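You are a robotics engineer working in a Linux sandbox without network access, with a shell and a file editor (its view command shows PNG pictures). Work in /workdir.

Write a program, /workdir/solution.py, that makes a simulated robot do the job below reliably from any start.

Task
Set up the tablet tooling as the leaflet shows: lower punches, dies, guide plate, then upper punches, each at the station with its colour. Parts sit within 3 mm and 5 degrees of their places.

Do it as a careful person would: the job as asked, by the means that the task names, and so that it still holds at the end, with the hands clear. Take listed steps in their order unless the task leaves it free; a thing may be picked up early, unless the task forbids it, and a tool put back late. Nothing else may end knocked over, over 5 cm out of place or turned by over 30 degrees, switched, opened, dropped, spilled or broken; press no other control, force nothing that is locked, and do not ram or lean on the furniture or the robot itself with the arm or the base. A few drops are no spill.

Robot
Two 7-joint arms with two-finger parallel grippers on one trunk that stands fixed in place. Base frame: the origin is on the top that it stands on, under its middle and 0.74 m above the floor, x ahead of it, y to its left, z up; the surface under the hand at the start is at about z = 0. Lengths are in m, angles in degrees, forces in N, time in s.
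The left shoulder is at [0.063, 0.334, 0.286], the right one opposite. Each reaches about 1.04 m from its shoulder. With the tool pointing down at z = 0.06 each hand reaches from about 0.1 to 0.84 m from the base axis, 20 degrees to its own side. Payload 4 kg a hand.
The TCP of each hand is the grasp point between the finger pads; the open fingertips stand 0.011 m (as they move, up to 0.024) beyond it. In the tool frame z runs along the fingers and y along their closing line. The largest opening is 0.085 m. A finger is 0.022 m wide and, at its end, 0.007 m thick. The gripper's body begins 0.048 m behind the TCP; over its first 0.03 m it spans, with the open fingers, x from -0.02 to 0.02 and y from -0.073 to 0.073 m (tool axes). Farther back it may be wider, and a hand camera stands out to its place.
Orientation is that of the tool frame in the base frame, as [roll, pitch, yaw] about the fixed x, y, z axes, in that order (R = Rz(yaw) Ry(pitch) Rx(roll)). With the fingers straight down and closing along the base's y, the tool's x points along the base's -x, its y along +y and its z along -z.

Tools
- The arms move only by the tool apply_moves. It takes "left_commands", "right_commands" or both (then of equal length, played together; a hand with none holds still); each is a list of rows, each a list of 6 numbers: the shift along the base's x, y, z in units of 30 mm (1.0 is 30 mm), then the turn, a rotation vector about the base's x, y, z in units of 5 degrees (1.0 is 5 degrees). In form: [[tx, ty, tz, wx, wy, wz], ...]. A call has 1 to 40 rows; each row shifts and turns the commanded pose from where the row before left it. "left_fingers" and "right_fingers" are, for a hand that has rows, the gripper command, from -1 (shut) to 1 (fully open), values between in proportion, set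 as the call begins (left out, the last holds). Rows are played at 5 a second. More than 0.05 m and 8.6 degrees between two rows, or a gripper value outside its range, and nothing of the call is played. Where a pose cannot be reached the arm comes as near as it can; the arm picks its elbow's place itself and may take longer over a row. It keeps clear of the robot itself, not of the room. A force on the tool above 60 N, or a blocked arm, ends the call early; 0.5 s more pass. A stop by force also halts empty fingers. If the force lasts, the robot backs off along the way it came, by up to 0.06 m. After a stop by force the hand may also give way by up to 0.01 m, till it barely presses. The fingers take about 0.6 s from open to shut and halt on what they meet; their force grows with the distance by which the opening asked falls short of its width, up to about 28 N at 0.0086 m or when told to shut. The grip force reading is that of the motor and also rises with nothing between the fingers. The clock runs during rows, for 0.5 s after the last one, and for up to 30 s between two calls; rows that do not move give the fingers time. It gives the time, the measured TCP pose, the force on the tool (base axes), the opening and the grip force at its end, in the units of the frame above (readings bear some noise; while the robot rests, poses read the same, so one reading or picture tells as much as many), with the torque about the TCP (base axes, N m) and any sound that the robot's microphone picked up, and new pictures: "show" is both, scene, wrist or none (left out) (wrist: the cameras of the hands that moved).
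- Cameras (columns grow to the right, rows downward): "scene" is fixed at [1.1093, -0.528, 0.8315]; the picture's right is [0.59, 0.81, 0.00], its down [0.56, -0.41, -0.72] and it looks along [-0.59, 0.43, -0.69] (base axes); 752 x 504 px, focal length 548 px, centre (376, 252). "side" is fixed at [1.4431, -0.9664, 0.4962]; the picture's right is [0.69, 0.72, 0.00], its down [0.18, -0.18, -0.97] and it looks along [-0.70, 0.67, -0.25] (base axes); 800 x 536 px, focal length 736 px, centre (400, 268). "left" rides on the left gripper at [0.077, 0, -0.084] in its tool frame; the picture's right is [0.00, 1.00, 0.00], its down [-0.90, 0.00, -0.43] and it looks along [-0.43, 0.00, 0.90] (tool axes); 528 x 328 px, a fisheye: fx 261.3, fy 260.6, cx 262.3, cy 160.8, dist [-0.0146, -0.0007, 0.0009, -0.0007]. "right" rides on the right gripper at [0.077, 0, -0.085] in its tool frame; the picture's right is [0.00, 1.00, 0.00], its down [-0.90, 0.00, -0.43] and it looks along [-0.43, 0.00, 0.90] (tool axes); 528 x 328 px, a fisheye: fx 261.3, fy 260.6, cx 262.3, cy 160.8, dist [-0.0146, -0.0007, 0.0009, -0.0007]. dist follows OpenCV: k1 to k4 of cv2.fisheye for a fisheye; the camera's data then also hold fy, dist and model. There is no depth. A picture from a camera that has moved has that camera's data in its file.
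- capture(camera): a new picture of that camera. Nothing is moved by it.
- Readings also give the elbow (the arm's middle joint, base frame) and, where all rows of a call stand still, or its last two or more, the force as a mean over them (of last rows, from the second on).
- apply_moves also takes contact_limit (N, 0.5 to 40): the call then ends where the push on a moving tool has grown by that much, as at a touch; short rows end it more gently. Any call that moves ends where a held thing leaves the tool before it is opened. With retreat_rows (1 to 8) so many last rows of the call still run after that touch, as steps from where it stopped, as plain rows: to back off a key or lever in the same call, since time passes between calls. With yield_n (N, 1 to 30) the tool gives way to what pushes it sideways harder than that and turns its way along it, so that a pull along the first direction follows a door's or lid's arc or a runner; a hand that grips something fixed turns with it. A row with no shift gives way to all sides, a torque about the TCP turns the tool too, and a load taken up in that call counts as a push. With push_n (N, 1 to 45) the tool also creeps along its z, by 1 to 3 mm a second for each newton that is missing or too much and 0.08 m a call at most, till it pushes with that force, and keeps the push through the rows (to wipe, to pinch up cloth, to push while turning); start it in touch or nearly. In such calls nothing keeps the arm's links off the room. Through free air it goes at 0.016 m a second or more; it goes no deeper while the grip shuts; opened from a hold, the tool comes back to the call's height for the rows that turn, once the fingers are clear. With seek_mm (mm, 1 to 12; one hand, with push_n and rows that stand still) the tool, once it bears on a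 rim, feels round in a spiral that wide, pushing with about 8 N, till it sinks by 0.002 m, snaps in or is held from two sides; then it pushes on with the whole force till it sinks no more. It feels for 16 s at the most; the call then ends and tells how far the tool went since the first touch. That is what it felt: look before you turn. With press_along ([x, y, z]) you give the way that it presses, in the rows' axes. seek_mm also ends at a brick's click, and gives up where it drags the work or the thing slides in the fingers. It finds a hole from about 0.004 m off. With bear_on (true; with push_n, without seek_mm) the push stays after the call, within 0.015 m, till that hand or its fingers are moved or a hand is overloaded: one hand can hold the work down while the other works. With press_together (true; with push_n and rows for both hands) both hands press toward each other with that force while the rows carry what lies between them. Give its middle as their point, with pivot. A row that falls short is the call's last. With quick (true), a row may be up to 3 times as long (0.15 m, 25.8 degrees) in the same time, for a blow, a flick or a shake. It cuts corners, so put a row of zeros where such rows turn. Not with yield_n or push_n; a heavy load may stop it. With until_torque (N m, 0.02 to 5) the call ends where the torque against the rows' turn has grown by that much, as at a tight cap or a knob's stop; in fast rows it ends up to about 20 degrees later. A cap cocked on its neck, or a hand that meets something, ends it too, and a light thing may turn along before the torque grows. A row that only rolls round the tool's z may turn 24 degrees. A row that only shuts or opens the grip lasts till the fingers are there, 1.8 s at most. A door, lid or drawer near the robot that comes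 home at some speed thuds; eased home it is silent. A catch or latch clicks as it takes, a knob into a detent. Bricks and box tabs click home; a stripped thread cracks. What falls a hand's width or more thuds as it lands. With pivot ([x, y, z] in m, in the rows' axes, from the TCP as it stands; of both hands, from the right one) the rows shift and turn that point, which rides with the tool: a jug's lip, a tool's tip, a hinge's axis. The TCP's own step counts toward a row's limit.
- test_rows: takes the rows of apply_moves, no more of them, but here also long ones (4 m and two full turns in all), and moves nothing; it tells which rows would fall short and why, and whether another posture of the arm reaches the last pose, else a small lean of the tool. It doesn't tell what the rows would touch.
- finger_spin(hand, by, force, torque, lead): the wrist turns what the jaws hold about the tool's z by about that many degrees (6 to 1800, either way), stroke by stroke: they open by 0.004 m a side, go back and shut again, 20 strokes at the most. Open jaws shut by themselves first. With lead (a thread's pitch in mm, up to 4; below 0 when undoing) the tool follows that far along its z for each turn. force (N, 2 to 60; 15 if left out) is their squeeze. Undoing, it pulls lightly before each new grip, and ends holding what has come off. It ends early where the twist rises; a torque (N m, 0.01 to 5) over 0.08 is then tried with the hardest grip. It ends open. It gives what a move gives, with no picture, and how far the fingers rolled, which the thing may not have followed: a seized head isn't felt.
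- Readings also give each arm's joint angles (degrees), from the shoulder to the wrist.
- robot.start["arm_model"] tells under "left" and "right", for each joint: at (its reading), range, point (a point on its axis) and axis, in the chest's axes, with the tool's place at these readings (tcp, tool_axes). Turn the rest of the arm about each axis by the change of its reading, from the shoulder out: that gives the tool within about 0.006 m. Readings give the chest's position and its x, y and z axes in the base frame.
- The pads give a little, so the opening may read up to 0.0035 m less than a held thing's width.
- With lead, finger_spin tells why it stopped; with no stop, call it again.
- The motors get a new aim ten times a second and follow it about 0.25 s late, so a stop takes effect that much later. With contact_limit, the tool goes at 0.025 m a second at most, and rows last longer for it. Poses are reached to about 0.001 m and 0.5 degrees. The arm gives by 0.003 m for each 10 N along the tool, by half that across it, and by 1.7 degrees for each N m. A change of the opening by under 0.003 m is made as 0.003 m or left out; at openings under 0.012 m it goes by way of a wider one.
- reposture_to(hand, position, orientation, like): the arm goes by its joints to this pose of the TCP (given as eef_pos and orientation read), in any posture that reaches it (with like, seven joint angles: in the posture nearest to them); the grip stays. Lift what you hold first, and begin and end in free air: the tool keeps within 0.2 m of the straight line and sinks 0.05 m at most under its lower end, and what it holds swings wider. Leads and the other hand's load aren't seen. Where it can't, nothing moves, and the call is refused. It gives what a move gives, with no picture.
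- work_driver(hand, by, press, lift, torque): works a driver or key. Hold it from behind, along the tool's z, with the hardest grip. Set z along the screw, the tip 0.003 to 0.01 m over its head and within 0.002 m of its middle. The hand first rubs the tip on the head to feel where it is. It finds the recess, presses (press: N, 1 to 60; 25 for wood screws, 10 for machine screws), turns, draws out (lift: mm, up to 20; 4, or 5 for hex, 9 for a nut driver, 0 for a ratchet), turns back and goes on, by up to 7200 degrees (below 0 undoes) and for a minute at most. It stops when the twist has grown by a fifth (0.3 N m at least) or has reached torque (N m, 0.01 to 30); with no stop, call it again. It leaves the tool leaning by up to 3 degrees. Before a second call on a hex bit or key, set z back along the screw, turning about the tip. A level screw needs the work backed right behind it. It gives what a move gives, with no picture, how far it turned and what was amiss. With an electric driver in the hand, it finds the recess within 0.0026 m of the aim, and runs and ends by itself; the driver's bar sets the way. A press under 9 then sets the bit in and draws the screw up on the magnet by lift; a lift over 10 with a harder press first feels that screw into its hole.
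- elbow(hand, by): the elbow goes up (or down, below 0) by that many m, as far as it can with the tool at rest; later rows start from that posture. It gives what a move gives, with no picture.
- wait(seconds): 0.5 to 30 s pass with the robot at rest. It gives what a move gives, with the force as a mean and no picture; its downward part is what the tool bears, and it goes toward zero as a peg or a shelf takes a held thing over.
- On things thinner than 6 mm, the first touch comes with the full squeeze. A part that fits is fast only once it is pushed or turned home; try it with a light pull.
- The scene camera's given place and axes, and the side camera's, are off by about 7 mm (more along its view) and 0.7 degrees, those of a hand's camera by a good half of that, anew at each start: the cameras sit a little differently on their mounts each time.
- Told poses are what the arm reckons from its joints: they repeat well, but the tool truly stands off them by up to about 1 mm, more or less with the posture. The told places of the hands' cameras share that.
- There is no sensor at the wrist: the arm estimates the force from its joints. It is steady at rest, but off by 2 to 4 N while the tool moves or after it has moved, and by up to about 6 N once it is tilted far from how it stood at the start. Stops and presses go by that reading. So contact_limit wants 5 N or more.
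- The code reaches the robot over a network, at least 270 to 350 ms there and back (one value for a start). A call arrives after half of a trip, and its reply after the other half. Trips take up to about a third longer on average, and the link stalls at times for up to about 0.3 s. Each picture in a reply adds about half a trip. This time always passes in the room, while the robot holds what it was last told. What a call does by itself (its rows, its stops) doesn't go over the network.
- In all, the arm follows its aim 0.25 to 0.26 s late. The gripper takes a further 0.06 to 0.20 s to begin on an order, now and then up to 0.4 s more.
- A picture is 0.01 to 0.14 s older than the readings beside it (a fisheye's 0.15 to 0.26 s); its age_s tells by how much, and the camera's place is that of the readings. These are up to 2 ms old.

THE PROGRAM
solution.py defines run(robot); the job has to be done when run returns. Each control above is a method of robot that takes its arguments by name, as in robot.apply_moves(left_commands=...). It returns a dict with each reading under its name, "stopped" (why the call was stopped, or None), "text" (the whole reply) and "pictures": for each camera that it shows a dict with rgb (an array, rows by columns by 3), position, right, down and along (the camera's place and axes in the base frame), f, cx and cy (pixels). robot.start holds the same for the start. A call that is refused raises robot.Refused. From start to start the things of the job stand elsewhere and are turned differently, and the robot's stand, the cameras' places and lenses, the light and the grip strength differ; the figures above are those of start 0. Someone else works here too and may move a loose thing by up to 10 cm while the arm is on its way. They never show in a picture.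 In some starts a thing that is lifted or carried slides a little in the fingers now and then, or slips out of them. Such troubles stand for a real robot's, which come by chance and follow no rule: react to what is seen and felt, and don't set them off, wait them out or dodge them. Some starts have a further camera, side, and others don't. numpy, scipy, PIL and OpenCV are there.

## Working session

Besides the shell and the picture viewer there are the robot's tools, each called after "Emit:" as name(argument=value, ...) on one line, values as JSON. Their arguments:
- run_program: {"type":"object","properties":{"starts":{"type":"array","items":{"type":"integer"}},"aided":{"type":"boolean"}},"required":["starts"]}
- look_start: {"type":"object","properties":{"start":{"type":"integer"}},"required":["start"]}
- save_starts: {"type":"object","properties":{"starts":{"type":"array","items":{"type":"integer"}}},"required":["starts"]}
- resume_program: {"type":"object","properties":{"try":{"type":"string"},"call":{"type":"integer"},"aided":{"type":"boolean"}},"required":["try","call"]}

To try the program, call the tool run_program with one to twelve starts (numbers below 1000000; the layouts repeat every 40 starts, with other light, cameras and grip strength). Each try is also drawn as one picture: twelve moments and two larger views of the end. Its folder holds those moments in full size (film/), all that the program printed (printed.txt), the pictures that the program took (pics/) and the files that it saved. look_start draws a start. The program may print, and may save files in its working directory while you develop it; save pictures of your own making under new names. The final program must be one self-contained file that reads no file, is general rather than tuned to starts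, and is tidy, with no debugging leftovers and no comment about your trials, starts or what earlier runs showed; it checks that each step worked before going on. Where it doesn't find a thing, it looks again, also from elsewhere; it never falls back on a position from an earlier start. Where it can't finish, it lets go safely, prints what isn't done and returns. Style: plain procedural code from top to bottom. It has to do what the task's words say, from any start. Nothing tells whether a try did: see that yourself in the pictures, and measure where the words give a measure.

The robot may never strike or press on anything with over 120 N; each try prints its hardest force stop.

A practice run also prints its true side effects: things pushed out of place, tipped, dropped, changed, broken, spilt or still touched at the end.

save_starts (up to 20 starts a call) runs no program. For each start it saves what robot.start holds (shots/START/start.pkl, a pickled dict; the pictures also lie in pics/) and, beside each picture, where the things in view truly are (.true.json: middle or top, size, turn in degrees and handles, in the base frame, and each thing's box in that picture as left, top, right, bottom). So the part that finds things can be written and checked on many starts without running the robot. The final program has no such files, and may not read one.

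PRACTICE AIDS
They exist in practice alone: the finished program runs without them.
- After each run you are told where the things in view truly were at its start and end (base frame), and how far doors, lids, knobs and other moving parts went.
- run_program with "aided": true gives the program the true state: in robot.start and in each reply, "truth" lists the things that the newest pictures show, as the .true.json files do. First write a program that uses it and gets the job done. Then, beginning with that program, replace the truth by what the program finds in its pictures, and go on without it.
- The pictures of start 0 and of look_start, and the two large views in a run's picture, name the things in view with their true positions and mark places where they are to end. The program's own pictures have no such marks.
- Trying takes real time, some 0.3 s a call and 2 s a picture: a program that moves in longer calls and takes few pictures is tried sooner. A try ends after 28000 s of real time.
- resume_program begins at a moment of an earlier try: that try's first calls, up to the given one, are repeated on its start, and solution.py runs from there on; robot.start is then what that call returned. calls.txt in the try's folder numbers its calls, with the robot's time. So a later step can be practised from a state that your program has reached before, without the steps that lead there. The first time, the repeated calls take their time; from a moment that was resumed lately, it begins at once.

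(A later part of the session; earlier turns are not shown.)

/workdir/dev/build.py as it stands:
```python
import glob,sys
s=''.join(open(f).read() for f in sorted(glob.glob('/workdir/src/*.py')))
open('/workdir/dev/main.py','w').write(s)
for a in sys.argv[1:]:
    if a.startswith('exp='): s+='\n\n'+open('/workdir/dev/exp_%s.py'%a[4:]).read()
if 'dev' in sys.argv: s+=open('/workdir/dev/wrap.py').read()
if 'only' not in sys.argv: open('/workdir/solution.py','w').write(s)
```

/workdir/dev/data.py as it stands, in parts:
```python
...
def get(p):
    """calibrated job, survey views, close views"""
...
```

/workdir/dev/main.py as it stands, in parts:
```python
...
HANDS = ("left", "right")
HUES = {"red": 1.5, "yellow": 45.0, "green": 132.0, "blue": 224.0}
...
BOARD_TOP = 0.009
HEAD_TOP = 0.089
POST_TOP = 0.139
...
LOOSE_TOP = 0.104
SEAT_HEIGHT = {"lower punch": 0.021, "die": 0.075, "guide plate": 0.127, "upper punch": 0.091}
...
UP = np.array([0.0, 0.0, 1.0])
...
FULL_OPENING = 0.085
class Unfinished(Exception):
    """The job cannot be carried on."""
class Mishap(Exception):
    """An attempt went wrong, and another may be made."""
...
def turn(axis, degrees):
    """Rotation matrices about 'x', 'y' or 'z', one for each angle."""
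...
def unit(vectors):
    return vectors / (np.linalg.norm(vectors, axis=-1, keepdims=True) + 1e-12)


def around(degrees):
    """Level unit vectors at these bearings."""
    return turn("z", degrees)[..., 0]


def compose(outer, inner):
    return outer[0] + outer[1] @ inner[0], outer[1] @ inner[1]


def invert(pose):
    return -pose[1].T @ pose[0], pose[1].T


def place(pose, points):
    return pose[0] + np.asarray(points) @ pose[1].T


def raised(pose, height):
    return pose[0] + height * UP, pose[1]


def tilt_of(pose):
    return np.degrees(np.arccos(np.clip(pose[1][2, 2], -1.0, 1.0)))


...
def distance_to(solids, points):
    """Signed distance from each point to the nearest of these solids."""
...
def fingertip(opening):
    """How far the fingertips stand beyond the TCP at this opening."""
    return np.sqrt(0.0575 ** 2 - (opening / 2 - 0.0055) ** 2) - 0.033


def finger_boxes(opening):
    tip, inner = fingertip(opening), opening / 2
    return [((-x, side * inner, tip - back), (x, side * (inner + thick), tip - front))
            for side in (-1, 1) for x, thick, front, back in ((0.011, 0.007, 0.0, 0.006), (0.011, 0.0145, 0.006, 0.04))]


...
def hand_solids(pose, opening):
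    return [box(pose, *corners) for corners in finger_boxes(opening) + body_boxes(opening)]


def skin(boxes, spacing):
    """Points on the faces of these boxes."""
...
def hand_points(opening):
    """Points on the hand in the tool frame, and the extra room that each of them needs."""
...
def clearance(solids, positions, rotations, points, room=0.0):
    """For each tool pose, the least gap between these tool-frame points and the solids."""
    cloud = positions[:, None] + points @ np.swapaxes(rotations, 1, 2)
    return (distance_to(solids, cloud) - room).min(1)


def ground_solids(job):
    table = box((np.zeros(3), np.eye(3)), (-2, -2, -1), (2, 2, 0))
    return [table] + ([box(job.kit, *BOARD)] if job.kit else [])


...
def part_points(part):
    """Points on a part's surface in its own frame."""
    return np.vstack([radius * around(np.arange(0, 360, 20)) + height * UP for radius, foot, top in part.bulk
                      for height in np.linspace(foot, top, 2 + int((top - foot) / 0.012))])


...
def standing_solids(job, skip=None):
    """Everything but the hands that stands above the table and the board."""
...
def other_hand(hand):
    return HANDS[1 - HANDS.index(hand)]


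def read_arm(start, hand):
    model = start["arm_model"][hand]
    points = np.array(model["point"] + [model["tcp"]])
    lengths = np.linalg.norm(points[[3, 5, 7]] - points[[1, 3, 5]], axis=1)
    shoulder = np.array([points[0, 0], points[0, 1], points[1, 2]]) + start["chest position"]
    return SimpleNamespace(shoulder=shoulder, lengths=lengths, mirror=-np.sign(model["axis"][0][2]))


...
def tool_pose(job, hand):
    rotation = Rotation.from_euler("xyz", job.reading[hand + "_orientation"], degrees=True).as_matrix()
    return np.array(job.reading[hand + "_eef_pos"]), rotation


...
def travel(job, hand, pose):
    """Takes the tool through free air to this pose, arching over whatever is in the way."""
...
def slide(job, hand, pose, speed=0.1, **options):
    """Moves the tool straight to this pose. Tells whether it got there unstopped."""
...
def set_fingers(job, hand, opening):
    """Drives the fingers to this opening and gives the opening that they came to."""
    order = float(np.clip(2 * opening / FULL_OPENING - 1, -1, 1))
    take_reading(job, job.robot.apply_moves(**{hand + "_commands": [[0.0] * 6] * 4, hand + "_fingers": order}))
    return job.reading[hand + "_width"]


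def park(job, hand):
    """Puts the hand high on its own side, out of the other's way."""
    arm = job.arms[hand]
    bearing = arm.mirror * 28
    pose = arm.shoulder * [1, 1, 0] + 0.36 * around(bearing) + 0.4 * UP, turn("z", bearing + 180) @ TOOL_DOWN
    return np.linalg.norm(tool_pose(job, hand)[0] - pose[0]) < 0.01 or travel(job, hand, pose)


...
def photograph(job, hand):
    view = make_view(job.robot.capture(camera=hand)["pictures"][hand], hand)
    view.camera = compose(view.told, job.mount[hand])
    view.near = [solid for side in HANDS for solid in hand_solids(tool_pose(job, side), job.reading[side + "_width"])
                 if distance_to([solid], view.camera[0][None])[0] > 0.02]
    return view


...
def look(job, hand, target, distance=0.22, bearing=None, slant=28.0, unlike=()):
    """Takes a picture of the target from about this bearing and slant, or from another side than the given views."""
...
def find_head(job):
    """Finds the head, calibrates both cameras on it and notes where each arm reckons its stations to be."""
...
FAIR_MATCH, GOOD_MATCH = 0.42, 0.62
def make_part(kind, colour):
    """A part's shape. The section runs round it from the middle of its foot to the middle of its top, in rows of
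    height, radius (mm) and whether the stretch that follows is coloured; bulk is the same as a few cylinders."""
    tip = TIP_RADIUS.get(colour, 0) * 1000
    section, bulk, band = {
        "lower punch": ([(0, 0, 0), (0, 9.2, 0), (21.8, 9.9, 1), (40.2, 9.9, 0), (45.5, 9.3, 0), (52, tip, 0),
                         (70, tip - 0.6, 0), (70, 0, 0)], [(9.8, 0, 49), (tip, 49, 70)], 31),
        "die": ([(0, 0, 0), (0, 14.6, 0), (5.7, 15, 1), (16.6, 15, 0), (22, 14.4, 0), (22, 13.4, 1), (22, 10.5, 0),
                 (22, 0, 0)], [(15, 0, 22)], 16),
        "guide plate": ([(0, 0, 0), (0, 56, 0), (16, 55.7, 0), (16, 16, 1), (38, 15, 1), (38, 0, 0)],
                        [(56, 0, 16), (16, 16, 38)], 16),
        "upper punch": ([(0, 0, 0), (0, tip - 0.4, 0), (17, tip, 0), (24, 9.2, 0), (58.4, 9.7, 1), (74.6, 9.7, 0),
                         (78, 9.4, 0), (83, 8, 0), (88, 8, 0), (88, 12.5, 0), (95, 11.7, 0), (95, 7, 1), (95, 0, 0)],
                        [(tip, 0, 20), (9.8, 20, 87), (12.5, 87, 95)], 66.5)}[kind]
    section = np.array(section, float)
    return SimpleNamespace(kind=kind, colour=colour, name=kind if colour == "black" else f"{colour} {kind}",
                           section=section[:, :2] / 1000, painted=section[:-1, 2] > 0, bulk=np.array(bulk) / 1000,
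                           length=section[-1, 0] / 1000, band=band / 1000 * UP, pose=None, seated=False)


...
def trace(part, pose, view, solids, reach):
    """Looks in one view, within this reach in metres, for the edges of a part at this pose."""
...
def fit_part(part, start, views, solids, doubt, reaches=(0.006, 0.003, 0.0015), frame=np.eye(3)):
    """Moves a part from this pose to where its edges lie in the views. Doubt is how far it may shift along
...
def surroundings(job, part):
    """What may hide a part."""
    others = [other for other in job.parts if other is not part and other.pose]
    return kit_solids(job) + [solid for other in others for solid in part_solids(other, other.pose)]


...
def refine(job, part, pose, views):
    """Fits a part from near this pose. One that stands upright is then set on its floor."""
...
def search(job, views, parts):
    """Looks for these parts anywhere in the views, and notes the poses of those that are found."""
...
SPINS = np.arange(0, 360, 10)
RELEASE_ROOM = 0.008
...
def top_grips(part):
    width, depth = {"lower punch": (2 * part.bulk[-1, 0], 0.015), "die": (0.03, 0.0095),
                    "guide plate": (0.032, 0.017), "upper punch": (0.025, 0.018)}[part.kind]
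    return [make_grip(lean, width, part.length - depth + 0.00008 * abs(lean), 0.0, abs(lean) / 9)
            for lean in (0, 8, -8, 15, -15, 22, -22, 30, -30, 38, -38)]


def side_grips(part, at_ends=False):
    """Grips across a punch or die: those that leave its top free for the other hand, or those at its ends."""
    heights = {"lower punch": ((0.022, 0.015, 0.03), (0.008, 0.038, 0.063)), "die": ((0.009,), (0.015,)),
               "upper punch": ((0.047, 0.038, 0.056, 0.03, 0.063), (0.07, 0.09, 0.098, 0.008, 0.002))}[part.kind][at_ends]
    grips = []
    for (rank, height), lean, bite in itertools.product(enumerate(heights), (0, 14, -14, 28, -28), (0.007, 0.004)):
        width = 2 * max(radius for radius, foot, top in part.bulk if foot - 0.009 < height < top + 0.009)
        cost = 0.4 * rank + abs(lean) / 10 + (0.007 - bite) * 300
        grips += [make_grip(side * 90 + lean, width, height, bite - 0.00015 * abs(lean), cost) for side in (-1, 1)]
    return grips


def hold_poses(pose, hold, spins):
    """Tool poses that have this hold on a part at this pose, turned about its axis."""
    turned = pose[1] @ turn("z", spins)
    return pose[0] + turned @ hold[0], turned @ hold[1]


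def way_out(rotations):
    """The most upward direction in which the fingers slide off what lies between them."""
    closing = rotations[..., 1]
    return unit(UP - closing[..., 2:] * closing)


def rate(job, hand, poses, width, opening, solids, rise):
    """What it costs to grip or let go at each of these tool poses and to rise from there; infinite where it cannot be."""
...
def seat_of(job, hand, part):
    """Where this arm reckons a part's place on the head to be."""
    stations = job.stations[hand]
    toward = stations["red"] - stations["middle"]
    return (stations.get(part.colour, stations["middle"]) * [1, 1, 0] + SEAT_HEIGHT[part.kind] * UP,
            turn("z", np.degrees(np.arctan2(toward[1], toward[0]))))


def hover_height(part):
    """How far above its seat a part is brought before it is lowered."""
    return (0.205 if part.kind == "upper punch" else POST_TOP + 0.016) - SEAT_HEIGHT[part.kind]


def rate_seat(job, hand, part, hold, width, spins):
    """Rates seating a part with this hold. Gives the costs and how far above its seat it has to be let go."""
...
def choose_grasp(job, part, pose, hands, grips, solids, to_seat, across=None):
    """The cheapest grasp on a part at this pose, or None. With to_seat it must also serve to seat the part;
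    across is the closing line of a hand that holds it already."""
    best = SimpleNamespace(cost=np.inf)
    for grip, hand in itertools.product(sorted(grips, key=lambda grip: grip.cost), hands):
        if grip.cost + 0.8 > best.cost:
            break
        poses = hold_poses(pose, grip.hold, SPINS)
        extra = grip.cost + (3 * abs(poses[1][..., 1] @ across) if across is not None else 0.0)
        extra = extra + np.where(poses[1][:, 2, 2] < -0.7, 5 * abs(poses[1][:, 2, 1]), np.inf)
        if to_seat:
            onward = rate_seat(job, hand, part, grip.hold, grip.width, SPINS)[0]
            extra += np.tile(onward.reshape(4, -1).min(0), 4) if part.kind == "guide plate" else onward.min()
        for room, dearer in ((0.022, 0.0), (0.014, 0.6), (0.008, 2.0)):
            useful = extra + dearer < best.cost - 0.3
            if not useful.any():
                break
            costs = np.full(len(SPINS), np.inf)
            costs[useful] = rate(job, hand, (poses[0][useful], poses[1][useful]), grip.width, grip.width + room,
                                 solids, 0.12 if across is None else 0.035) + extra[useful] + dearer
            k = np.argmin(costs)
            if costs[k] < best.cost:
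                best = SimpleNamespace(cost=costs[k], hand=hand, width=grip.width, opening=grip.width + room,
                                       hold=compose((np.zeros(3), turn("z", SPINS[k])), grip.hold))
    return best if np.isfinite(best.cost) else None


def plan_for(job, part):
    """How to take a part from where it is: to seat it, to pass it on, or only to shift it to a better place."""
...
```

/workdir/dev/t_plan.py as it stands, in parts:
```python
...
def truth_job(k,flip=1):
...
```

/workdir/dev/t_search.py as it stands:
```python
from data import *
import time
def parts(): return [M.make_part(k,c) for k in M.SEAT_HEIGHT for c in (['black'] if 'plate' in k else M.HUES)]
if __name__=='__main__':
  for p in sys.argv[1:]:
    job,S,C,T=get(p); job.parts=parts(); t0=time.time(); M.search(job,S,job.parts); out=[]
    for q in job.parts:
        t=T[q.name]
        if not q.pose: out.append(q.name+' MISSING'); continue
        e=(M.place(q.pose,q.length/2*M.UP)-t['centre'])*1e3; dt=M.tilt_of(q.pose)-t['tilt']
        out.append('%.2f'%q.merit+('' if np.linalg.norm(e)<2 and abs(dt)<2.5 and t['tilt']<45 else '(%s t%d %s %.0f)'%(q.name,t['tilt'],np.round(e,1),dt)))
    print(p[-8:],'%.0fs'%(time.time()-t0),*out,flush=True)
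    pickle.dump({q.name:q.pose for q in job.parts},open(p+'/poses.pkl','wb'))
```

View /workdir/v/s.png

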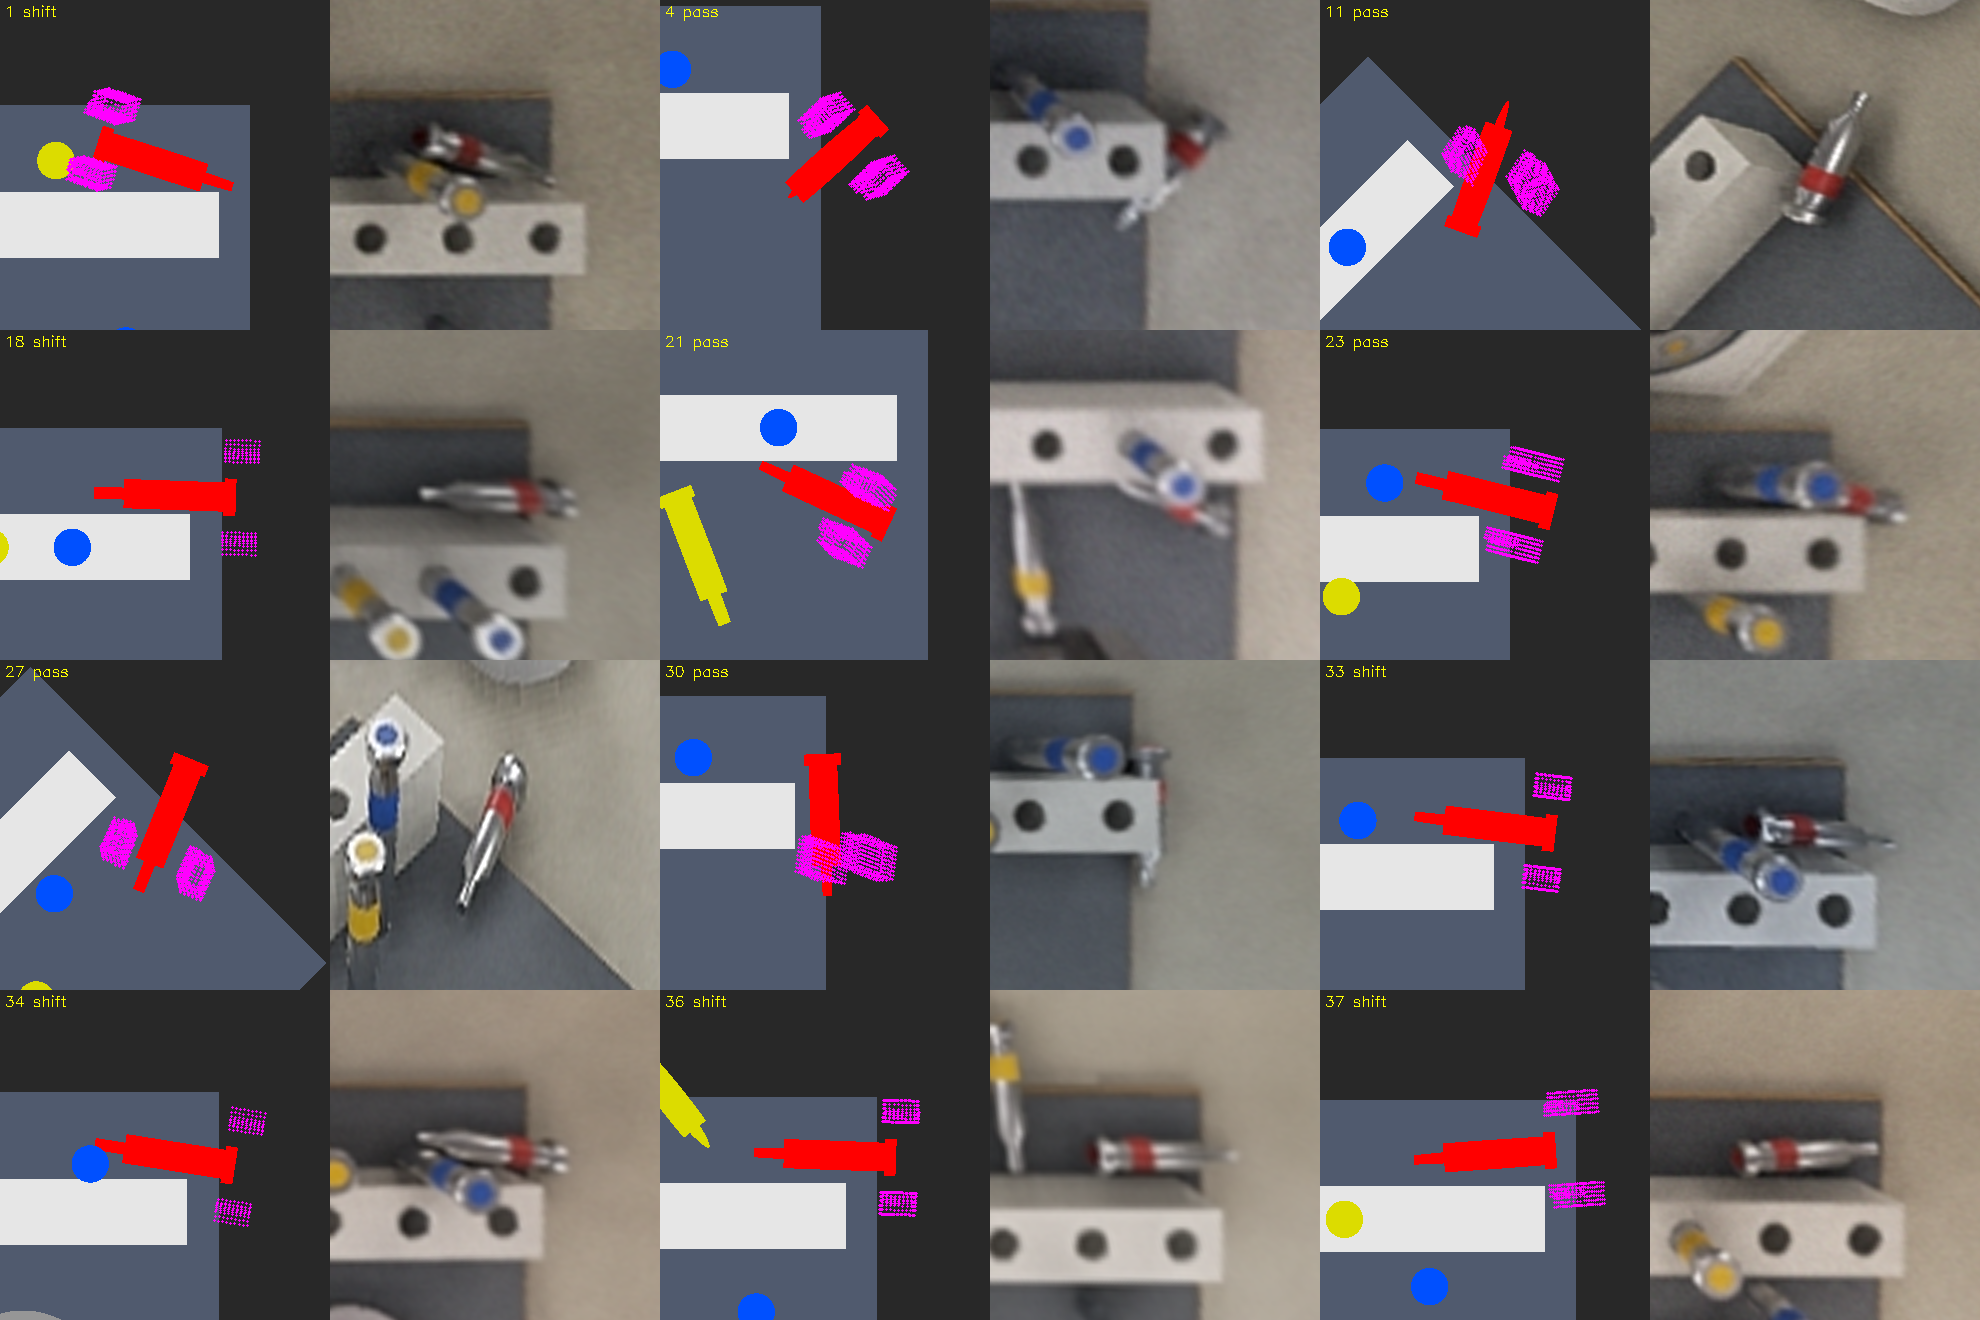

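```bash
cd /workdir && python3 - <<'EOF'
p='/workdir/src/d_plan.py'; s=open(p).read()
s=s.replace('''    heights = {"lower punch": ((0.022, 0.015, 0.03), (0.008, 0.038, 0.063)), "die": ((0.009,), (0.015,)),
               "upper punch": ((0.047, 0.038, 0.056, 0.03, 0.063), (0.07, 0.09, 0.098, 0.008, 0.002))}[part.kind][at_ends]
''','''    heights = {"lower punch": ((0.018, 0.026, 0.01), (0.036, 0.063)), "die": ((0.009,), (0.015,)),
               "upper punch": ((0.047, 0.038, 0.056, 0.03, 0.062, 0.007), (0.072, 0.091, 0.096, 0.001))}[part.kind][at_ends]
''')
s=s.replace('''def side_grips(part, at_ends=False):
    """Grips across a punch or die: those that leave its top free for the other hand, or those at its ends."""''','''def side_grips(part, at_ends=False):
    """Grips across a punch or die: those that let the other hand take its top, or those at its very ends."""''')
s=s.replace("if foot - 0.009 < height < top + 0.009)","if foot - 0.011 < height < top + 0.011)")
s=s.replace("np.where(poses[1][:, 2, 2] < -0.7, 5 * abs(poses[1][:, 2, 1]), np.inf)","np.where(poses[1][:, 2, 2] < -0.74, 16 * poses[1][:, 2, 1] ** 2, np.inf)")
s+='''def choose_handover(job, part, giver):
    """The tool pose at which the giver can hold a part upright in the air for the other hand to take, or None."""
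    taker, width = other_hand(giver), job.grip_width[giver]
    solids = standing_solids(job, part)
    inward = unit(np.array([0.6, -job.arms[giver].mirror, 0.0]))
    options = []
    for x, y, z in itertools.product((0.38, 0.45, 0.52, 0.59), np.arange(-0.16, 0.17, 0.08), (0.17, 0.22)):
        pose = np.array([x, y, z]), np.eye(3)
        if distance_to(solids, pose[0][None])[0] < 0.04 or np.linalg.norm((pose[0] - job.kit[0])[:2]) < 0.13:
            continue
        poses = hold_poses(pose, invert(job.in_hand[giver]), SPINS)
        facing = np.flatnonzero(poses[1][..., 2] @ inward > 0.6)
        poses = poses[0][facing], poses[1][facing]
        costs = rate(job, giver, poses, width, FULL_OPENING, solids, 0.02) + 3 * (1 - poses[1][..., 2] @ inward)
        costs += 8 * (z + abs(y) + abs(x - job.kit[0][0]) / 2)
        options += [(cost, position, rotation) for cost, position, rotation in zip(costs, *poses) if np.isfinite(cost)]
    for _, *tool in sorted(options, key=lambda option: option[0])[:40]:
        if clearance(solids, tool[0][None], tool[1][None], *hand_points(FULL_OPENING))[0] < 0.02:
            continue
        plan = choose_grasp(job, part, compose(tool, job.in_hand[giver]), [taker], top_grips(part),
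                            solids + hand_solids(tool, width + 0.024), True, tool[1][:, 1])
        if plan and plan.cost < 5:
            yield tuple(tool)


def choose_rest(job, part, hand, upright):
    """The tool pose at which a held part stands or lies on a free patch of the board, or None."""
    solids, hold = standing_solids(job, part), invert(job.in_hand[hand])
    spots = place(job.kit, [(x, y, BOARD_TOP) for x in np.arange(-0.06, 0.11, 0.02) for y in np.arange(-0.32, 0.33, 0.02)])
    free = distance_to(solids, spots + 0.012 * UP).clip(0, 0.07)
    best = np.inf, None
    for k in np.argsort(0.04 * np.linalg.norm(spots - job.kit[0], axis=1) - free)[:12]:
        rotation = np.eye(3)
        if not upright:
            rotation = turn("y", 90) @ max(turn("z", SPINS), key=lambda spun: (spun @ hold[1])[0, 2])
        origin = -rotation @ (part.length / 2 * UP) * [1, 1, 0]
        origin[2] = -(part_points(part) @ rotation.T)[:, 2].min()
        poses = hold_poses((spots[k], np.eye(3)), compose((origin, rotation), hold), SPINS)
        costs = rate(job, hand, (poses[0] + 0.002 * UP, poses[1]), job.grip_width[hand], job.grip_width[hand] + 0.02, solids, 0.12)
        costs += 100 * (0.035 - clearance(solids, *poses, place(job.in_hand[hand], part_points(part)))).clip(0)
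        if costs.min() < best[0] - 0.3:
            best = costs.min(), (poses[0][np.argmin(costs)], poses[1][np.argmin(costs)])
    return best[1]


'''
s=s.replace('''"""The tool pose at which the giver can hold a part upright in the air for the other hand to take, or None."""''','''"""Tool poses at which the giver can hold a part upright in the air for the other hand to take, the best first."""''')
open(p,'w').write(s)
EOF
cat > src/e_act.py <<'EOF'
# ------------------------------------------------------------------------------ actions

TOUCH = 8.0


def go(job, hand, pose):
    if not travel(job, hand, pose):
        raise Mishap("no clear way for the arm")


def backed(pose, distance):
    return pose[0] + distance * way_out(pose[1]), pose[1]


def middle_of(part):
    return place(part.pose, part.length / 2 * UP)


def nearer_hand(job, point):
    return min(HANDS, key=lambda hand: np.linalg.norm(job.arms[hand].shoulder - point))


def find_again(job, parts, near):
    """Searches for lost parts: round this point, then over the whole board, then over the table beyond it."""
    for part in parts:
        part.pose = None
    rounds = [[near * [1, 1, 0] + 0.05 * around(bearing) for bearing in (0, 120, 240)]] if near is not None else []
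    rounds += [place(job.kit, [(x, y, 0.0) for y in np.arange(-0.39, 0.4, 0.13) for x in (-0.05, 0.13)]),
               place(job.kit, [(x, y, 0.0) for y in (-0.55, -0.43, 0.43, 0.55) for x in (-0.2, -0.04, 0.12)]
                     + [(0.22, y, 0.0) for y in np.arange(-0.3, 0.31, 0.15)])]
    views = []
    for targets in rounds:
        for hand in HANDS:
            for target in targets:
                if nearer_hand(job, target) == hand:
                    park(job, other_hand(hand))
                    views += look(job, hand, target, 0.28, slant=24, unlike=views[-2:])
        search(job, views, [part for part in parts if not part.pose])
        if all(part.pose for part in parts):
            return


def locate(job, hand, part):
    """Measures a loose part from close by and checks that its neighbours are still there. Gives the views."""
    park(job, other_hand(hand))
    views = []
    for _ in range(1 if tilt_of(part.pose) < 1 else 2):
        views += look(job, hand, middle_of(part), 0.19, slant=32, unlike=views)
    if not views:
        raise Mishap("no view of it")
    merit, pose = refine(job, part, part.pose, views)
    trace_note("locate", part, merit, pose)
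    if merit < FAIR_MATCH:
        raise Mishap("it is not where it was seen")
    part.pose = pose
    lost = []
    for other in job.parts:
        if other is not part and other.pose and not other.seated and np.linalg.norm(middle_of(other) - middle_of(part)) < 0.13:
            traces = [trace(other, other.pose, view, surroundings(job, other), 0.003) for view in views]
            if sum(t.length[t.coloured].sum() for t in traces) > 50 and refine(job, other, other.pose, views)[0] < 0.3:
                lost.append(other)
    if lost:
        print("neighbours lost", [other.name for other in lost])
        find_again(job, lost, middle_of(part))
    return views


def approach(job, part, plan, views, giver=None):
    """Brings the open fingers round a part, with a last look on the way."""
    hand, tool = plan.hand, compose(part.pose, plan.hold)
    set_fingers(job, hand, plan.opening)
    way, tips = way_out(tool[1]), place(tool, fingertip(plan.opening) * UP)
    low = ((place(part.pose, part_points(part)) - tips) @ way).max() + 0.016
    go(job, hand, backed(tool, max(low + 0.012, (LOOSE_TOP + 0.022 - tips[2]) / way[2])))
    if not slide(job, hand, backed(tool, low)):
        raise Mishap("the hand was stopped above it")
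    last = [photograph(job, hand)]
    merit, pose = refine(job, part, part.pose, last + views)
    check = fit_part(part, pose, last, surroundings(job, part), (0.001,) * 3 + (1,) * 3, (0.002,))[0]
    trace_note("last look %.2f" % check, part, merit, pose)
    if check < 0.33 or np.linalg.norm(place(pose, part.band) - place(part.pose, part.band)) > 0.005:
        raise Mishap("it has moved")
    part.pose = pose
    tool = compose(pose, plan.hold)
    depth = -clearance(ground_solids(job), tool[0][None], tool[1][None], skin(finger_boxes(plan.width), 0.006))[0]
    tool = raised(tool, max(0.0, depth + 0.001))
    if not (slide(job, hand, backed(tool, low)) and slide(job, hand, tool, contact_limit=TOUCH)):
        if np.linalg.norm(tool_pose(job, hand)[0] - tool[0]) > 0.003:
            raise Mishap("the fingers met something on the way down")


def grip(job, part, plan):
    """Shuts the fingers on a part and notes how it lies between them."""
    hand = plan.hand
    width = set_fingers(job, hand, 0.0)
    trace_note("grip %.1f of %.1f" % (width * 1000, plan.width * 1000), part, 0, part.pose)
    if not -0.0045 < width - plan.width < 0.0025:
        raise Mishap("the fingers did not shut on it")
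    position, rotation = compose(invert(tool_pose(job, hand)), part.pose)
    squared = Rotation.align_vectors([rotation[:, 2] * [1, 0, 1]], [rotation[:, 2]])[0].as_matrix() @ rotation
    pinch = place(plan.hold, fingertip(plan.width) * UP) * UP
    job.in_hand[hand] = place((position, rotation), pinch) * [1, 0, 1] - squared @ pinch, squared
    job.held[hand], job.grip_width[hand] = part, width


def take(job, part, plan, views):
    approach(job, part, plan, views)
    grip(job, part, plan)
    lowest = place(part.pose, part_points(part))[:, 2].min()
    hand = plan.hand
    if not (slide(job, hand, raised(job.commanded[hand], 0.015), 0.04)
            and slide(job, hand, raised(job.commanded[hand], max(0.02, LOOSE_TOP - lowest)))):
        raise Mishap("it could not be lifted")


def let_go(job, hand, room):
    job.held[hand] = None
    set_fingers(job, hand, job.grip_width[hand] + 0.0015 + room)


def pass_over(job, part, giver):
    """Turns a part upright in the air and has the other hand take it by its top."""
    taker = other_hand(giver)
    if not any(travel(job, giver, tool) for tool in itertools.islice(choose_handover(job, part, giver), 4)):
        raise Mishap("no place to pass it on")
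    views = [photograph(job, giver)]
    measure_in_hand(job, giver, views)
    views = []
    for _ in range(2):
        views += look(job, taker, place(part.pose, (part.length - 0.02) * UP), 0.18, slant=45, unlike=views)
    merit, pose = refine(job, part, part.pose, views)
    trace_note("offered", part, merit, pose)
    if merit < 0.33:
        raise Mishap("it is not seen in the other hand")
    job.in_hand[giver] = compose(invert(tool_pose(job, giver)), pose)
    part.pose, offer = pose, tool_pose(job, giver)
    solids = standing_solids(job, part) + hand_solids(offer, job.grip_width[giver] + 0.024)
    plan = choose_grasp(job, part, pose, [taker], top_grips(part), solids, True, offer[1][:, 1])
    if not plan:
        raise Mishap("the other hand cannot take it")
    approach(job, part, plan, views)
    grip(job, part, plan)
    let_go(job, giver, 0.022)
    offer = job.commanded[giver]
    if not (slide(job, giver, (offer[0] - 0.06 * offer[1][:, 2], offer[1])) and park(job, giver)):
        raise Mishap("the first hand could not draw back")


def set_down(job, part, hand):
    """Puts a held part on a free patch of the board."""
    tool = choose_rest(job, part, hand, upright=job.in_hand[hand][1][2, 2] < -0.7)
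    if not tool or not travel(job, hand, raised(tool, LOOSE_TOP + 0.01)):
        raise Unfinished(f"there is no room to put the {part.name} down")
    slide(job, hand, raised(tool, 0.03))
    slide(job, hand, raised(tool, -0.003), contact_limit=TOUCH)
    let_go(job, hand, 0.02)
    slide(job, hand, backed(job.commanded[hand], 0.12))


def measure_in_hand(job, hand, views):
    """Corrects for a part's having slid or turned between the fingers."""
    part, tool = job.held[hand], tool_pose(job, hand)
    solids = surroundings(job, part)
    fits = [fit_part(part, raised(part.pose, -sunk), views, solids, (0.002, 0.0003, 0.004, 0.3, 3, 2), frame=tool[1])
            for sunk in (0.0, 0.008)]
    merit, pose = max(fits, key=lambda fit: fit[0])
    trace_note("in hand", part, merit, pose)
    if merit < 0.33:
        raise Mishap("it does not sit right in the fingers")
    part.pose, job.in_hand[hand] = pose, compose(invert(tool), pose)


def seating_pose(job, hand, part):
    """The tool pose at which to let a held part go, and how far above its seat it is then."""
    hold = invert(job.in_hand[hand])
    spins = SPINS[::9] if part.kind == "guide plate" else SPINS
    costs, drop = rate_seat(job, hand, part, hold, job.grip_width[hand] + 0.001, spins)
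    poses = hold_poses(raised(seat_of(job, hand, part), drop), hold, spins)
    costs += (Rotation.from_matrix(poses[1] @ tool_pose(job, hand)[1].T).magnitude()
              * (3 if np.linalg.norm((poses[0][0] - tool_pose(job, hand)[0])[:2]) < 0.03 else 0.1))
    if not np.isfinite(costs.min()):
        raise Mishap("it cannot be seated as it is held")
    return (poses[0][np.argmin(costs)], poses[1][np.argmin(costs)]), drop


def seat(job, part, hand):
    """Carries a held part over its place, lowers it in, lets go and feels whether it is home."""
    tool, drop = seating_pose(job, hand, part)
    go(job, hand, raised(tool, hover_height(part) - drop))
    measure_in_hand(job, hand, [photograph(job, hand)])
    tool, drop = seating_pose(job, hand, part)
    mouth = {"lower punch": HEAD_TOP + 0.004, "die": HEAD_TOP + 0.004, "guide plate": POST_TOP,
             "upper punch": 0.143}[part.kind] + 0.006 - SEAT_HEIGHT[part.kind] - drop
    if not (slide(job, hand, raised(tool, hover_height(part) - drop)) and slide(job, hand, raised(tool, mouth))):
        raise Mishap("the way down to its place was blocked")
    aim = raised(tool, 0.0 if drop else -0.003)
    for nudge in [np.zeros(3)] + list(0.0013 * around([0, 180, 90, 270])) + list(0.0026 * around(np.arange(30, 360, 60))):
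        if nudge.any():
            slide(job, hand, raised((tool[0] + nudge, tool[1]), short + 0.005), 0.04)
        slide(job, hand, (aim[0] + nudge, aim[1]), contact_limit=TOUCH + 2)
        short = tool_pose(job, hand)[0][2] - tool[0][2]
        trace_note("lowered, short %.1f drop %.1f F %s" % (short * 1000, drop * 1000, job.reading[hand + "_ft_force"]), part, 0, part.pose)
        if short < 0.003:
            break
    else:
        slide(job, hand, raised(tool, hover_height(part) - drop))
        raise Mishap("it does not go in")
    let_go(job, hand, RELEASE_ROOM)
    feel_home(job, part, hand)


def feel_home(job, part, hand):
    """Touches the top of a part that was let go at its place. It is seated if the top is at the right height."""
    home = seat_of(job, hand, part)
    rotation, top = job.commanded[hand][1], place(home, part.length * UP)
    lean = np.arccos(min(1.0, -rotation[2, 2]))
    touch = top + min(part.bulk[-1, 0] - 0.001, 0.011 * np.cos(lean)) * np.tan(lean) * UP - fingertip(0.0) * rotation[:, 2], rotation
    clear = place(part.pose, part.length * UP)[2] - top[2] + 0.012
    slide(job, hand, raised(job.commanded[hand], touch[0][2] + clear - job.commanded[hand][0][2]))
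    set_fingers(job, hand, 0.0)
    slide(job, hand, raised(touch, clear))
    met = not slide(job, hand, raised(touch, -0.009), contact_limit=TOUCH)
    proud = tool_pose(job, hand)[0][2] - touch[0][2]
    part.pose = raised(home, max(proud, 0.0))
    trace_note("felt %s %.1f" % (met, proud * 1000), part, 0, part.pose)
    slide(job, hand, raised(touch, max(hover_height(part) / 2, 0.05)))
    if not met or proud < -0.004:
        raise Mishap("it is not at its place")
    part.seated = proud < 0.003
    if part.seated:
        part.pose = home


def recover(job, part):
    """Gets both hands empty and clear after a mishap, and finds the part anew."""
    for hand in HANDS:
        if not job.held[hand]:
            pose = tool_pose(job, hand)
            job.commanded[hand] = pose
            if job.reading[hand + "_width"] < 0.04:
                set_fingers(job, hand, job.reading[hand + "_width"] + 0.012)
            if pose[0][2] < 0.2:
                slide(job, hand, backed(pose, min(0.12, 0.22 - pose[0][2])))
            elif job.held[other_hand(hand)]:
                slide(job, hand, (pose[0] - 0.06 * pose[1][:, 2], pose[1]))
                park(job, hand)
    for hand in HANDS:
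        if job.held[hand]:
            set_down(job, part, hand)
    find_again(job, [part], middle_of(part) if part.pose else None)


def install(job, part, plan):
    """One attempt to bring a part from where it is to its seat, or at least to a better place."""
    views = locate(job, plan.hand, part)
    hand, plan = plan.hand, plan_for(job, part)
    if not plan:
        raise Mishap("there is no room to grip it")
    if plan.hand != hand:
        views = locate(job, plan.hand, part)
    trace_note("plan %s %s %.1f" % (plan.purpose, plan.hand, plan.cost), part, 0, part.pose)
    take(job, part, plan, views)
    if plan.purpose == "shift":
        set_down(job, part, plan.hand)
    elif plan.purpose == "pass":
        pass_over(job, part, plan.hand)
        seat(job, part, other_hand(plan.hand))
    else:
        seat(job, part, plan.hand)


def trace_note(*what):
    pass


EOF
cat > src/z_run.py <<'EOF'
# ------------------------------------------------------------------------------ the job

ATTEMPTS = 7


def new_job(robot):
    job = SimpleNamespace(robot=robot, reading=robot.start, kit=None, stations={},
                          parts=[make_part(kind, colour) for kind in SEAT_HEIGHT
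                                 for colour in (["black"] if kind == "guide plate" else HUES)],
                          arms={hand: read_arm(robot.start, hand) for hand in HANDS},
                          mount={hand: (np.zeros(3), np.eye(3)) for hand in HANDS},
                          held=dict.fromkeys(HANDS), in_hand={}, grip_width={})
    job.commanded = {hand: tool_pose(job, hand) for hand in HANDS}
    return job


def do_step(job, kind):
    """Seats all parts of one kind, the easiest first."""
    while waiting := [part for part in job.parts if part.kind == kind and not part.seated]:
        plans = [(plan_for(job, part), part) for part in waiting if part.pose and part.attempts < ATTEMPTS]
        plans = [(plan, part) for plan, part in plans if plan]
        if not plans:
            if min(part.attempts for part in waiting) >= ATTEMPTS:
                raise Unfinished(f"the {waiting[0].name} could not be seated")
            for part in waiting:
                part.attempts += 3
            find_again(job, waiting, None)
            continue
        plan, part = min(plans, key=lambda pair: pair[0].cost + 3 * pair[1].attempts)
        part.attempts += 1
        try:
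            install(job, part, plan)
        except Mishap as mishap:
            print(f"{part.name}: {mishap}")
            recover(job, part)


def run(robot):
    job = new_job(robot)
    try:
        search(job, find_head(job), job.parts)
        if missing := [part for part in job.parts if not part.pose]:
            find_again(job, missing, None)
        for kind in SEAT_HEIGHT:
            do_step(job, kind)
    except Unfinished as reason:
        print(f"Stopped: {reason}.")
    for hand in HANDS:
        park(job, hand)
    undone = [part.name for part in job.parts if not part.seated]
    print("Not done: " + ", ".join(undone) if undone else "The tooling is set up.")
EOF
sed -i 's/pose=None, seated=False)/pose=None, seated=False, attempts=0)/' src/c_parts.py
cat > dev/wrap.py <<'EOF'


# ---- development wrapper: records every call
import pickle as _pk, time as _tm, traceback as _tb, sys as _sys
_run=run
_S={'n':0,'t':0,'truth':{},'log':None}
_print=print
def print(*a):
    _print('[%d]'%_S['n'],*a); _log(*a)
def _log(*a):
    _S['log'].write('[%d t=%.0f] '%(_S['n'],_S['t'])+' '.join(map(str,a))+'\n'); _S['log'].flush()
def trace_note(what,part,merit,pose):
    t=_S['truth'].get(part.name); c=place(pose,part.length/2*UP); old=place(part.pose,part.length/2*UP) if part.pose else c
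    _log('   ',part.name,what,'m=%.2f'%merit if merit else '','at',np.round(c*1e3,1),'tilt %.1f'%tilt_of(pose),'moved',np.round((c-old)*1e3,1),
         ('ERR %s tilt %d (%d)'%(np.round((c-t[0]['centre'])*1e3,1),t[0]['tilt'],t[1])) if t else '')
class _Rec:
    def __init__(s,robot):
        s._r=robot; s.Refused=robot.Refused; s.start=robot.start; s.f=open('rec.pkl','wb'); _S['log']=open('log.txt','w'); _S['n']=0; s._save('start',{},robot.start)
    def _save(s,name,kw,r):
        if isinstance(r,dict):
            for t in r.get('truth') or []:
                if name=='capture': _S['truth'][t['name'].replace('punch guide','guide')]=(t,_S['n'])
            _S['t']=r.get('clock',_S['t'])
            if r.get('pictures'):
                r=dict(r); r['pictures']={c:dict(p,rgb=cv2.imencode('.png',p['rgb'])[1]) for c,p in r['pictures'].items()}
        _pk.dump((name,kw,r),s.f); s.f.flush()
    def __getattr__(s,name):
        def call(**kw):
            _S['n']+=1
            try: r=getattr(s._r,name)(**kw)
            except s.Refused as e:
                _log('REFUSED',name,str(e)[:300]); s._save(name,kw,str(e)); raise
            s._save(name,kw,r)
            extra=[l for l in r['text'].split('\n') if l and not l.startswith(('left_','right_','chest','clock','left joints','right joints')) and name!='capture']
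            extra=[e for e in extra if 'changed by as much' not in e]
            if extra: _log(name,[e[:200] for e in extra])
            return r
        return call
def run(robot):
    t=_tm.time(); c=_tm.process_time()
    _run(_Rec(robot))
    print('real %.0f cpu %.0f'%(_tm.time()-t,_tm.process_time()-c))
EOF
python3 dev/build.py dev; python3 -m pyflakes dev/main.py 2>&1 | head; cd dev; cat > t_ho.py <<'EOF'
from t_plan import *
for k in map(int,sys.argv[1:]):
    job=truth_job(k); out=[]
    for kind in M.SEAT_HEIGHT:
        while todo:=[q for q in job.parts if q.kind==kind and not q.seated and q.pose]:
            q=min(todo,key=lambda q:M.tilt_of(q.pose))
            if M.tilt_of(q.pose)>50:
                p=M.plan_for(job,q); t0=time.time()
                if not p: out.append(q.name+' NONE')
                else:
                    job.in_hand[p.hand]=M.invert(p.hold); job.grip_width[p.hand]=p.width
                    tool=next(M.choose_handover(job,q,p.hand),None) if p.purpose=='pass' else M.choose_rest(job,q,p.hand,False)
                    out.append('%s%s %s %s %.1f h%.0f '%(q.colour[0],kind[0],p.purpose,p.hand[0],p.cost%10,M.place(p.hold,M.fingertip(p.width)*M.UP)[2]*1e3)+('%s z%s x%s %.0fs'%(tool[0],tool[1][:,2].round(1),tool[1][2,0].round(1),time.time()-t0) if tool else 'NO HO'))
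            q.seated=True; q.pose=M.seat_of(job,'left',q)
    print(k,' | '.join(out),flush=True)
EOF
seq 0 37 | xargs -P2 -n19 python3 t_ho.py | sort -n
```

```text
python3.13: No module named pyflakes
0 rl pass r 0.3 h18 [ 0.38 -0.02  0.19] z[-0.2  1.  -0. ] x-1.0 0s | ru pass l 0.2 h47 [0.38 0.02 0.22] z[-0. -1. -0.] x-1.0 0s
1 red upper punch NONE
2 ru pass l 0.7 h47 [0.45 0.02 0.27] z[ 0.2 -1.  -0. ] x-1.0 0s
3 ru pass l 1.7 h47 [0.58 0.18 0.22] z[ 0.3 -0.9 -0. ] x-1.0 0s
4 ru pass l 4.3 h62 [0.58 0.18 0.23] z[ 0.3 -0.9 -0. ] x-1.0 0s
5 ru pass l 0.7 h47 [0.45 0.02 0.27] z[ 0.2 -1.  -0. ] x-1.0 0s
6 ru pass l 0.6 h47 [0.59 0.18 0.22] z[ 0.2 -1.  -0. ] x1.0 0s
7 ru pass r 3.9 h6 [ 0.59 -0.1   0.18] z[-0.2  1.  -0.2] x1.0 0s
8 ru pass l 0.7 h47 [0.51 0.1  0.22] z[ 0.3 -0.9 -0. ] x-1.0 0s
9 gl pass r 0.4 h18 [ 0.59 -0.1   0.19] z[ 0.  1. -0.] x1.0 0s | bl pass r 1.6 h19 [ 0.59 -0.1   0.18] z[0.  1.  0.2] x1.0 0s | ru pass l 0.3 h47 [0.45 0.02 0.27] z[ 0.2 -1.  -0. ] x-1.0 0s
10 ru pass l 1.7 h47 [0.58 0.18 0.22] z[ 0.3 -0.9 -0. ] x-1.0 0s
11 ru pass r 6.5 h6 [ 0.59 -0.1   0.19] z[ 0.   0.9 -0.5] x0.9 0s
12 
13 ru pass l 0.7 h47 [0.45 0.02 0.27] z[ 0.2 -1.  -0. ] x-1.0 0s
14 
15 ru pass l 1.7 h47 [0.59 0.18 0.22] z[ 0.2 -1.  -0. ] x1.0 0s
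16 
17 ru pass l 1.7 h47 [0.45 0.02 0.27] z[ 0.2 -1.  -0. ] x-1.0 0s
18 ru shift l 1.3 h96 [0.6  0.22 0.04] z[ 0.  0. -1.] x0.0 1s
19 ru pass l 0.2 h47 [0.51 0.18 0.22] z[ 0.3 -0.9 -0. ] x-1.0 0s
20 bl pass r 1.7 h17 [ 0.45 -0.02  0.19] z[ 0.2  1.  -0.2] x-1.0 0s | ru pass l 1.3 h47 [0.45 0.02 0.27] z[ 0.2 -1.  -0. ] x-1.0 0s
21 ru pass l 1.9 h62 NO HO | yu pass l 0.2 h47 [0.59 0.02 0.27] z[-0.2 -1.  -0. ] x-1.0 0s
22 yl pass r 2.7 h25 [ 0.58 -0.02  0.2 ] z[ 0.3  0.9 -0.2] x-1.0 0s | ru pass l 2.2 h47 [0.59 0.02 0.27] z[-0.2 -1.  -0. ] x1.0 0s
23 rl pass r 1.6 h17 [ 0.45 -0.1   0.19] z[ 0.2  1.  -0.2] x-1.0 0s | gl pass r 1.6 h17 [ 0.45 -0.1   0.19] z[ 0.2  1.  -0.2] x-1.0 0s | ru pass l 8.7 h62 NO HO
24 gl pass r 0.4 h18 [ 0.58 -0.1   0.19] z[ 0.3  0.9 -0. ] x-1.0 0s | ru pass l 0.4 h47 [0.45 0.02 0.27] z[ 0.2 -1.  -0. ] x-1.0 0s
25 gl pass r 0.7 h18 [ 0.58 -0.1   0.19] z[ 0.3  0.9 -0. ] x-1.0 0s | ru pass l 0.3 h47 [0.58 0.1  0.22] z[ 0.3 -0.9 -0. ] x-1.0 0s
26 ru pass l 0.2 h47 [0.59 0.02 0.27] z[-0.2 -1.  -0. ] x1.0 0s
27 ru pass l 5.4 h30 [0.44 0.18 0.19] z[ 0.3 -0.9  0.2] x-1.0 0s
28 ru pass l 0.7 h47 [0.58 0.18 0.22] z[ 0.3 -0.9 -0. ] x-1.0 0s
29 gl pass r 0.5 h18 [ 0.51 -0.02  0.19] z[ 0.3  0.9 -0. ] x-1.0 0s | ru pass l 4.0 h61 NO HO
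30 ru pass l 2.6 h7 [0.59 0.02 0.23] z[-0. -1. -0.] x-1.0 0s
31 bl pass r 1.6 h17 [ 0.45 -0.1   0.19] z[ 0.2  1.  -0.2] x-1.0 0s
32 yl pass r 2.4 h25 [ 0.45 -0.02  0.2 ] z[ 0.2  1.  -0.2] x-1.0 0s | ru pass l 0.2 h47 [0.45 0.02 0.27] z[ 0.2 -1.  -0. ] x-1.0 0s
33 gl pass r 0.3 h18 [ 0.51 -0.1   0.19] z[ 0.3  0.9 -0. ] x-1.0 0s | ru shift l 1.2 h91 [0.64 0.2  0.04] z[ 0. -0. -1.] x0.0 1s
34 ru shift l 2.4 h90 [0.61 0.13 0.04] z[ 0.2 -0.2 -1. ] x0.2 0s
35 ru pass l 1.7 h47 [0.59 0.02 0.27] z[ 0.2 -1.  -0. ] x1.0 0s
36 ru shift l 1.3 h96 [0.6  0.22 0.04] z[ 0.  0. -1.] x0.0 1s | yu pass l 3.3 h31 [0.39 0.02 0.25] z[-0.3 -0.9  0.2] x-1.0 0s
37 ru shift l 0.3 h96 [0.63 0.25 0.04] z[ 0.1 -0.5 -0.9] x-0.5 0s
```

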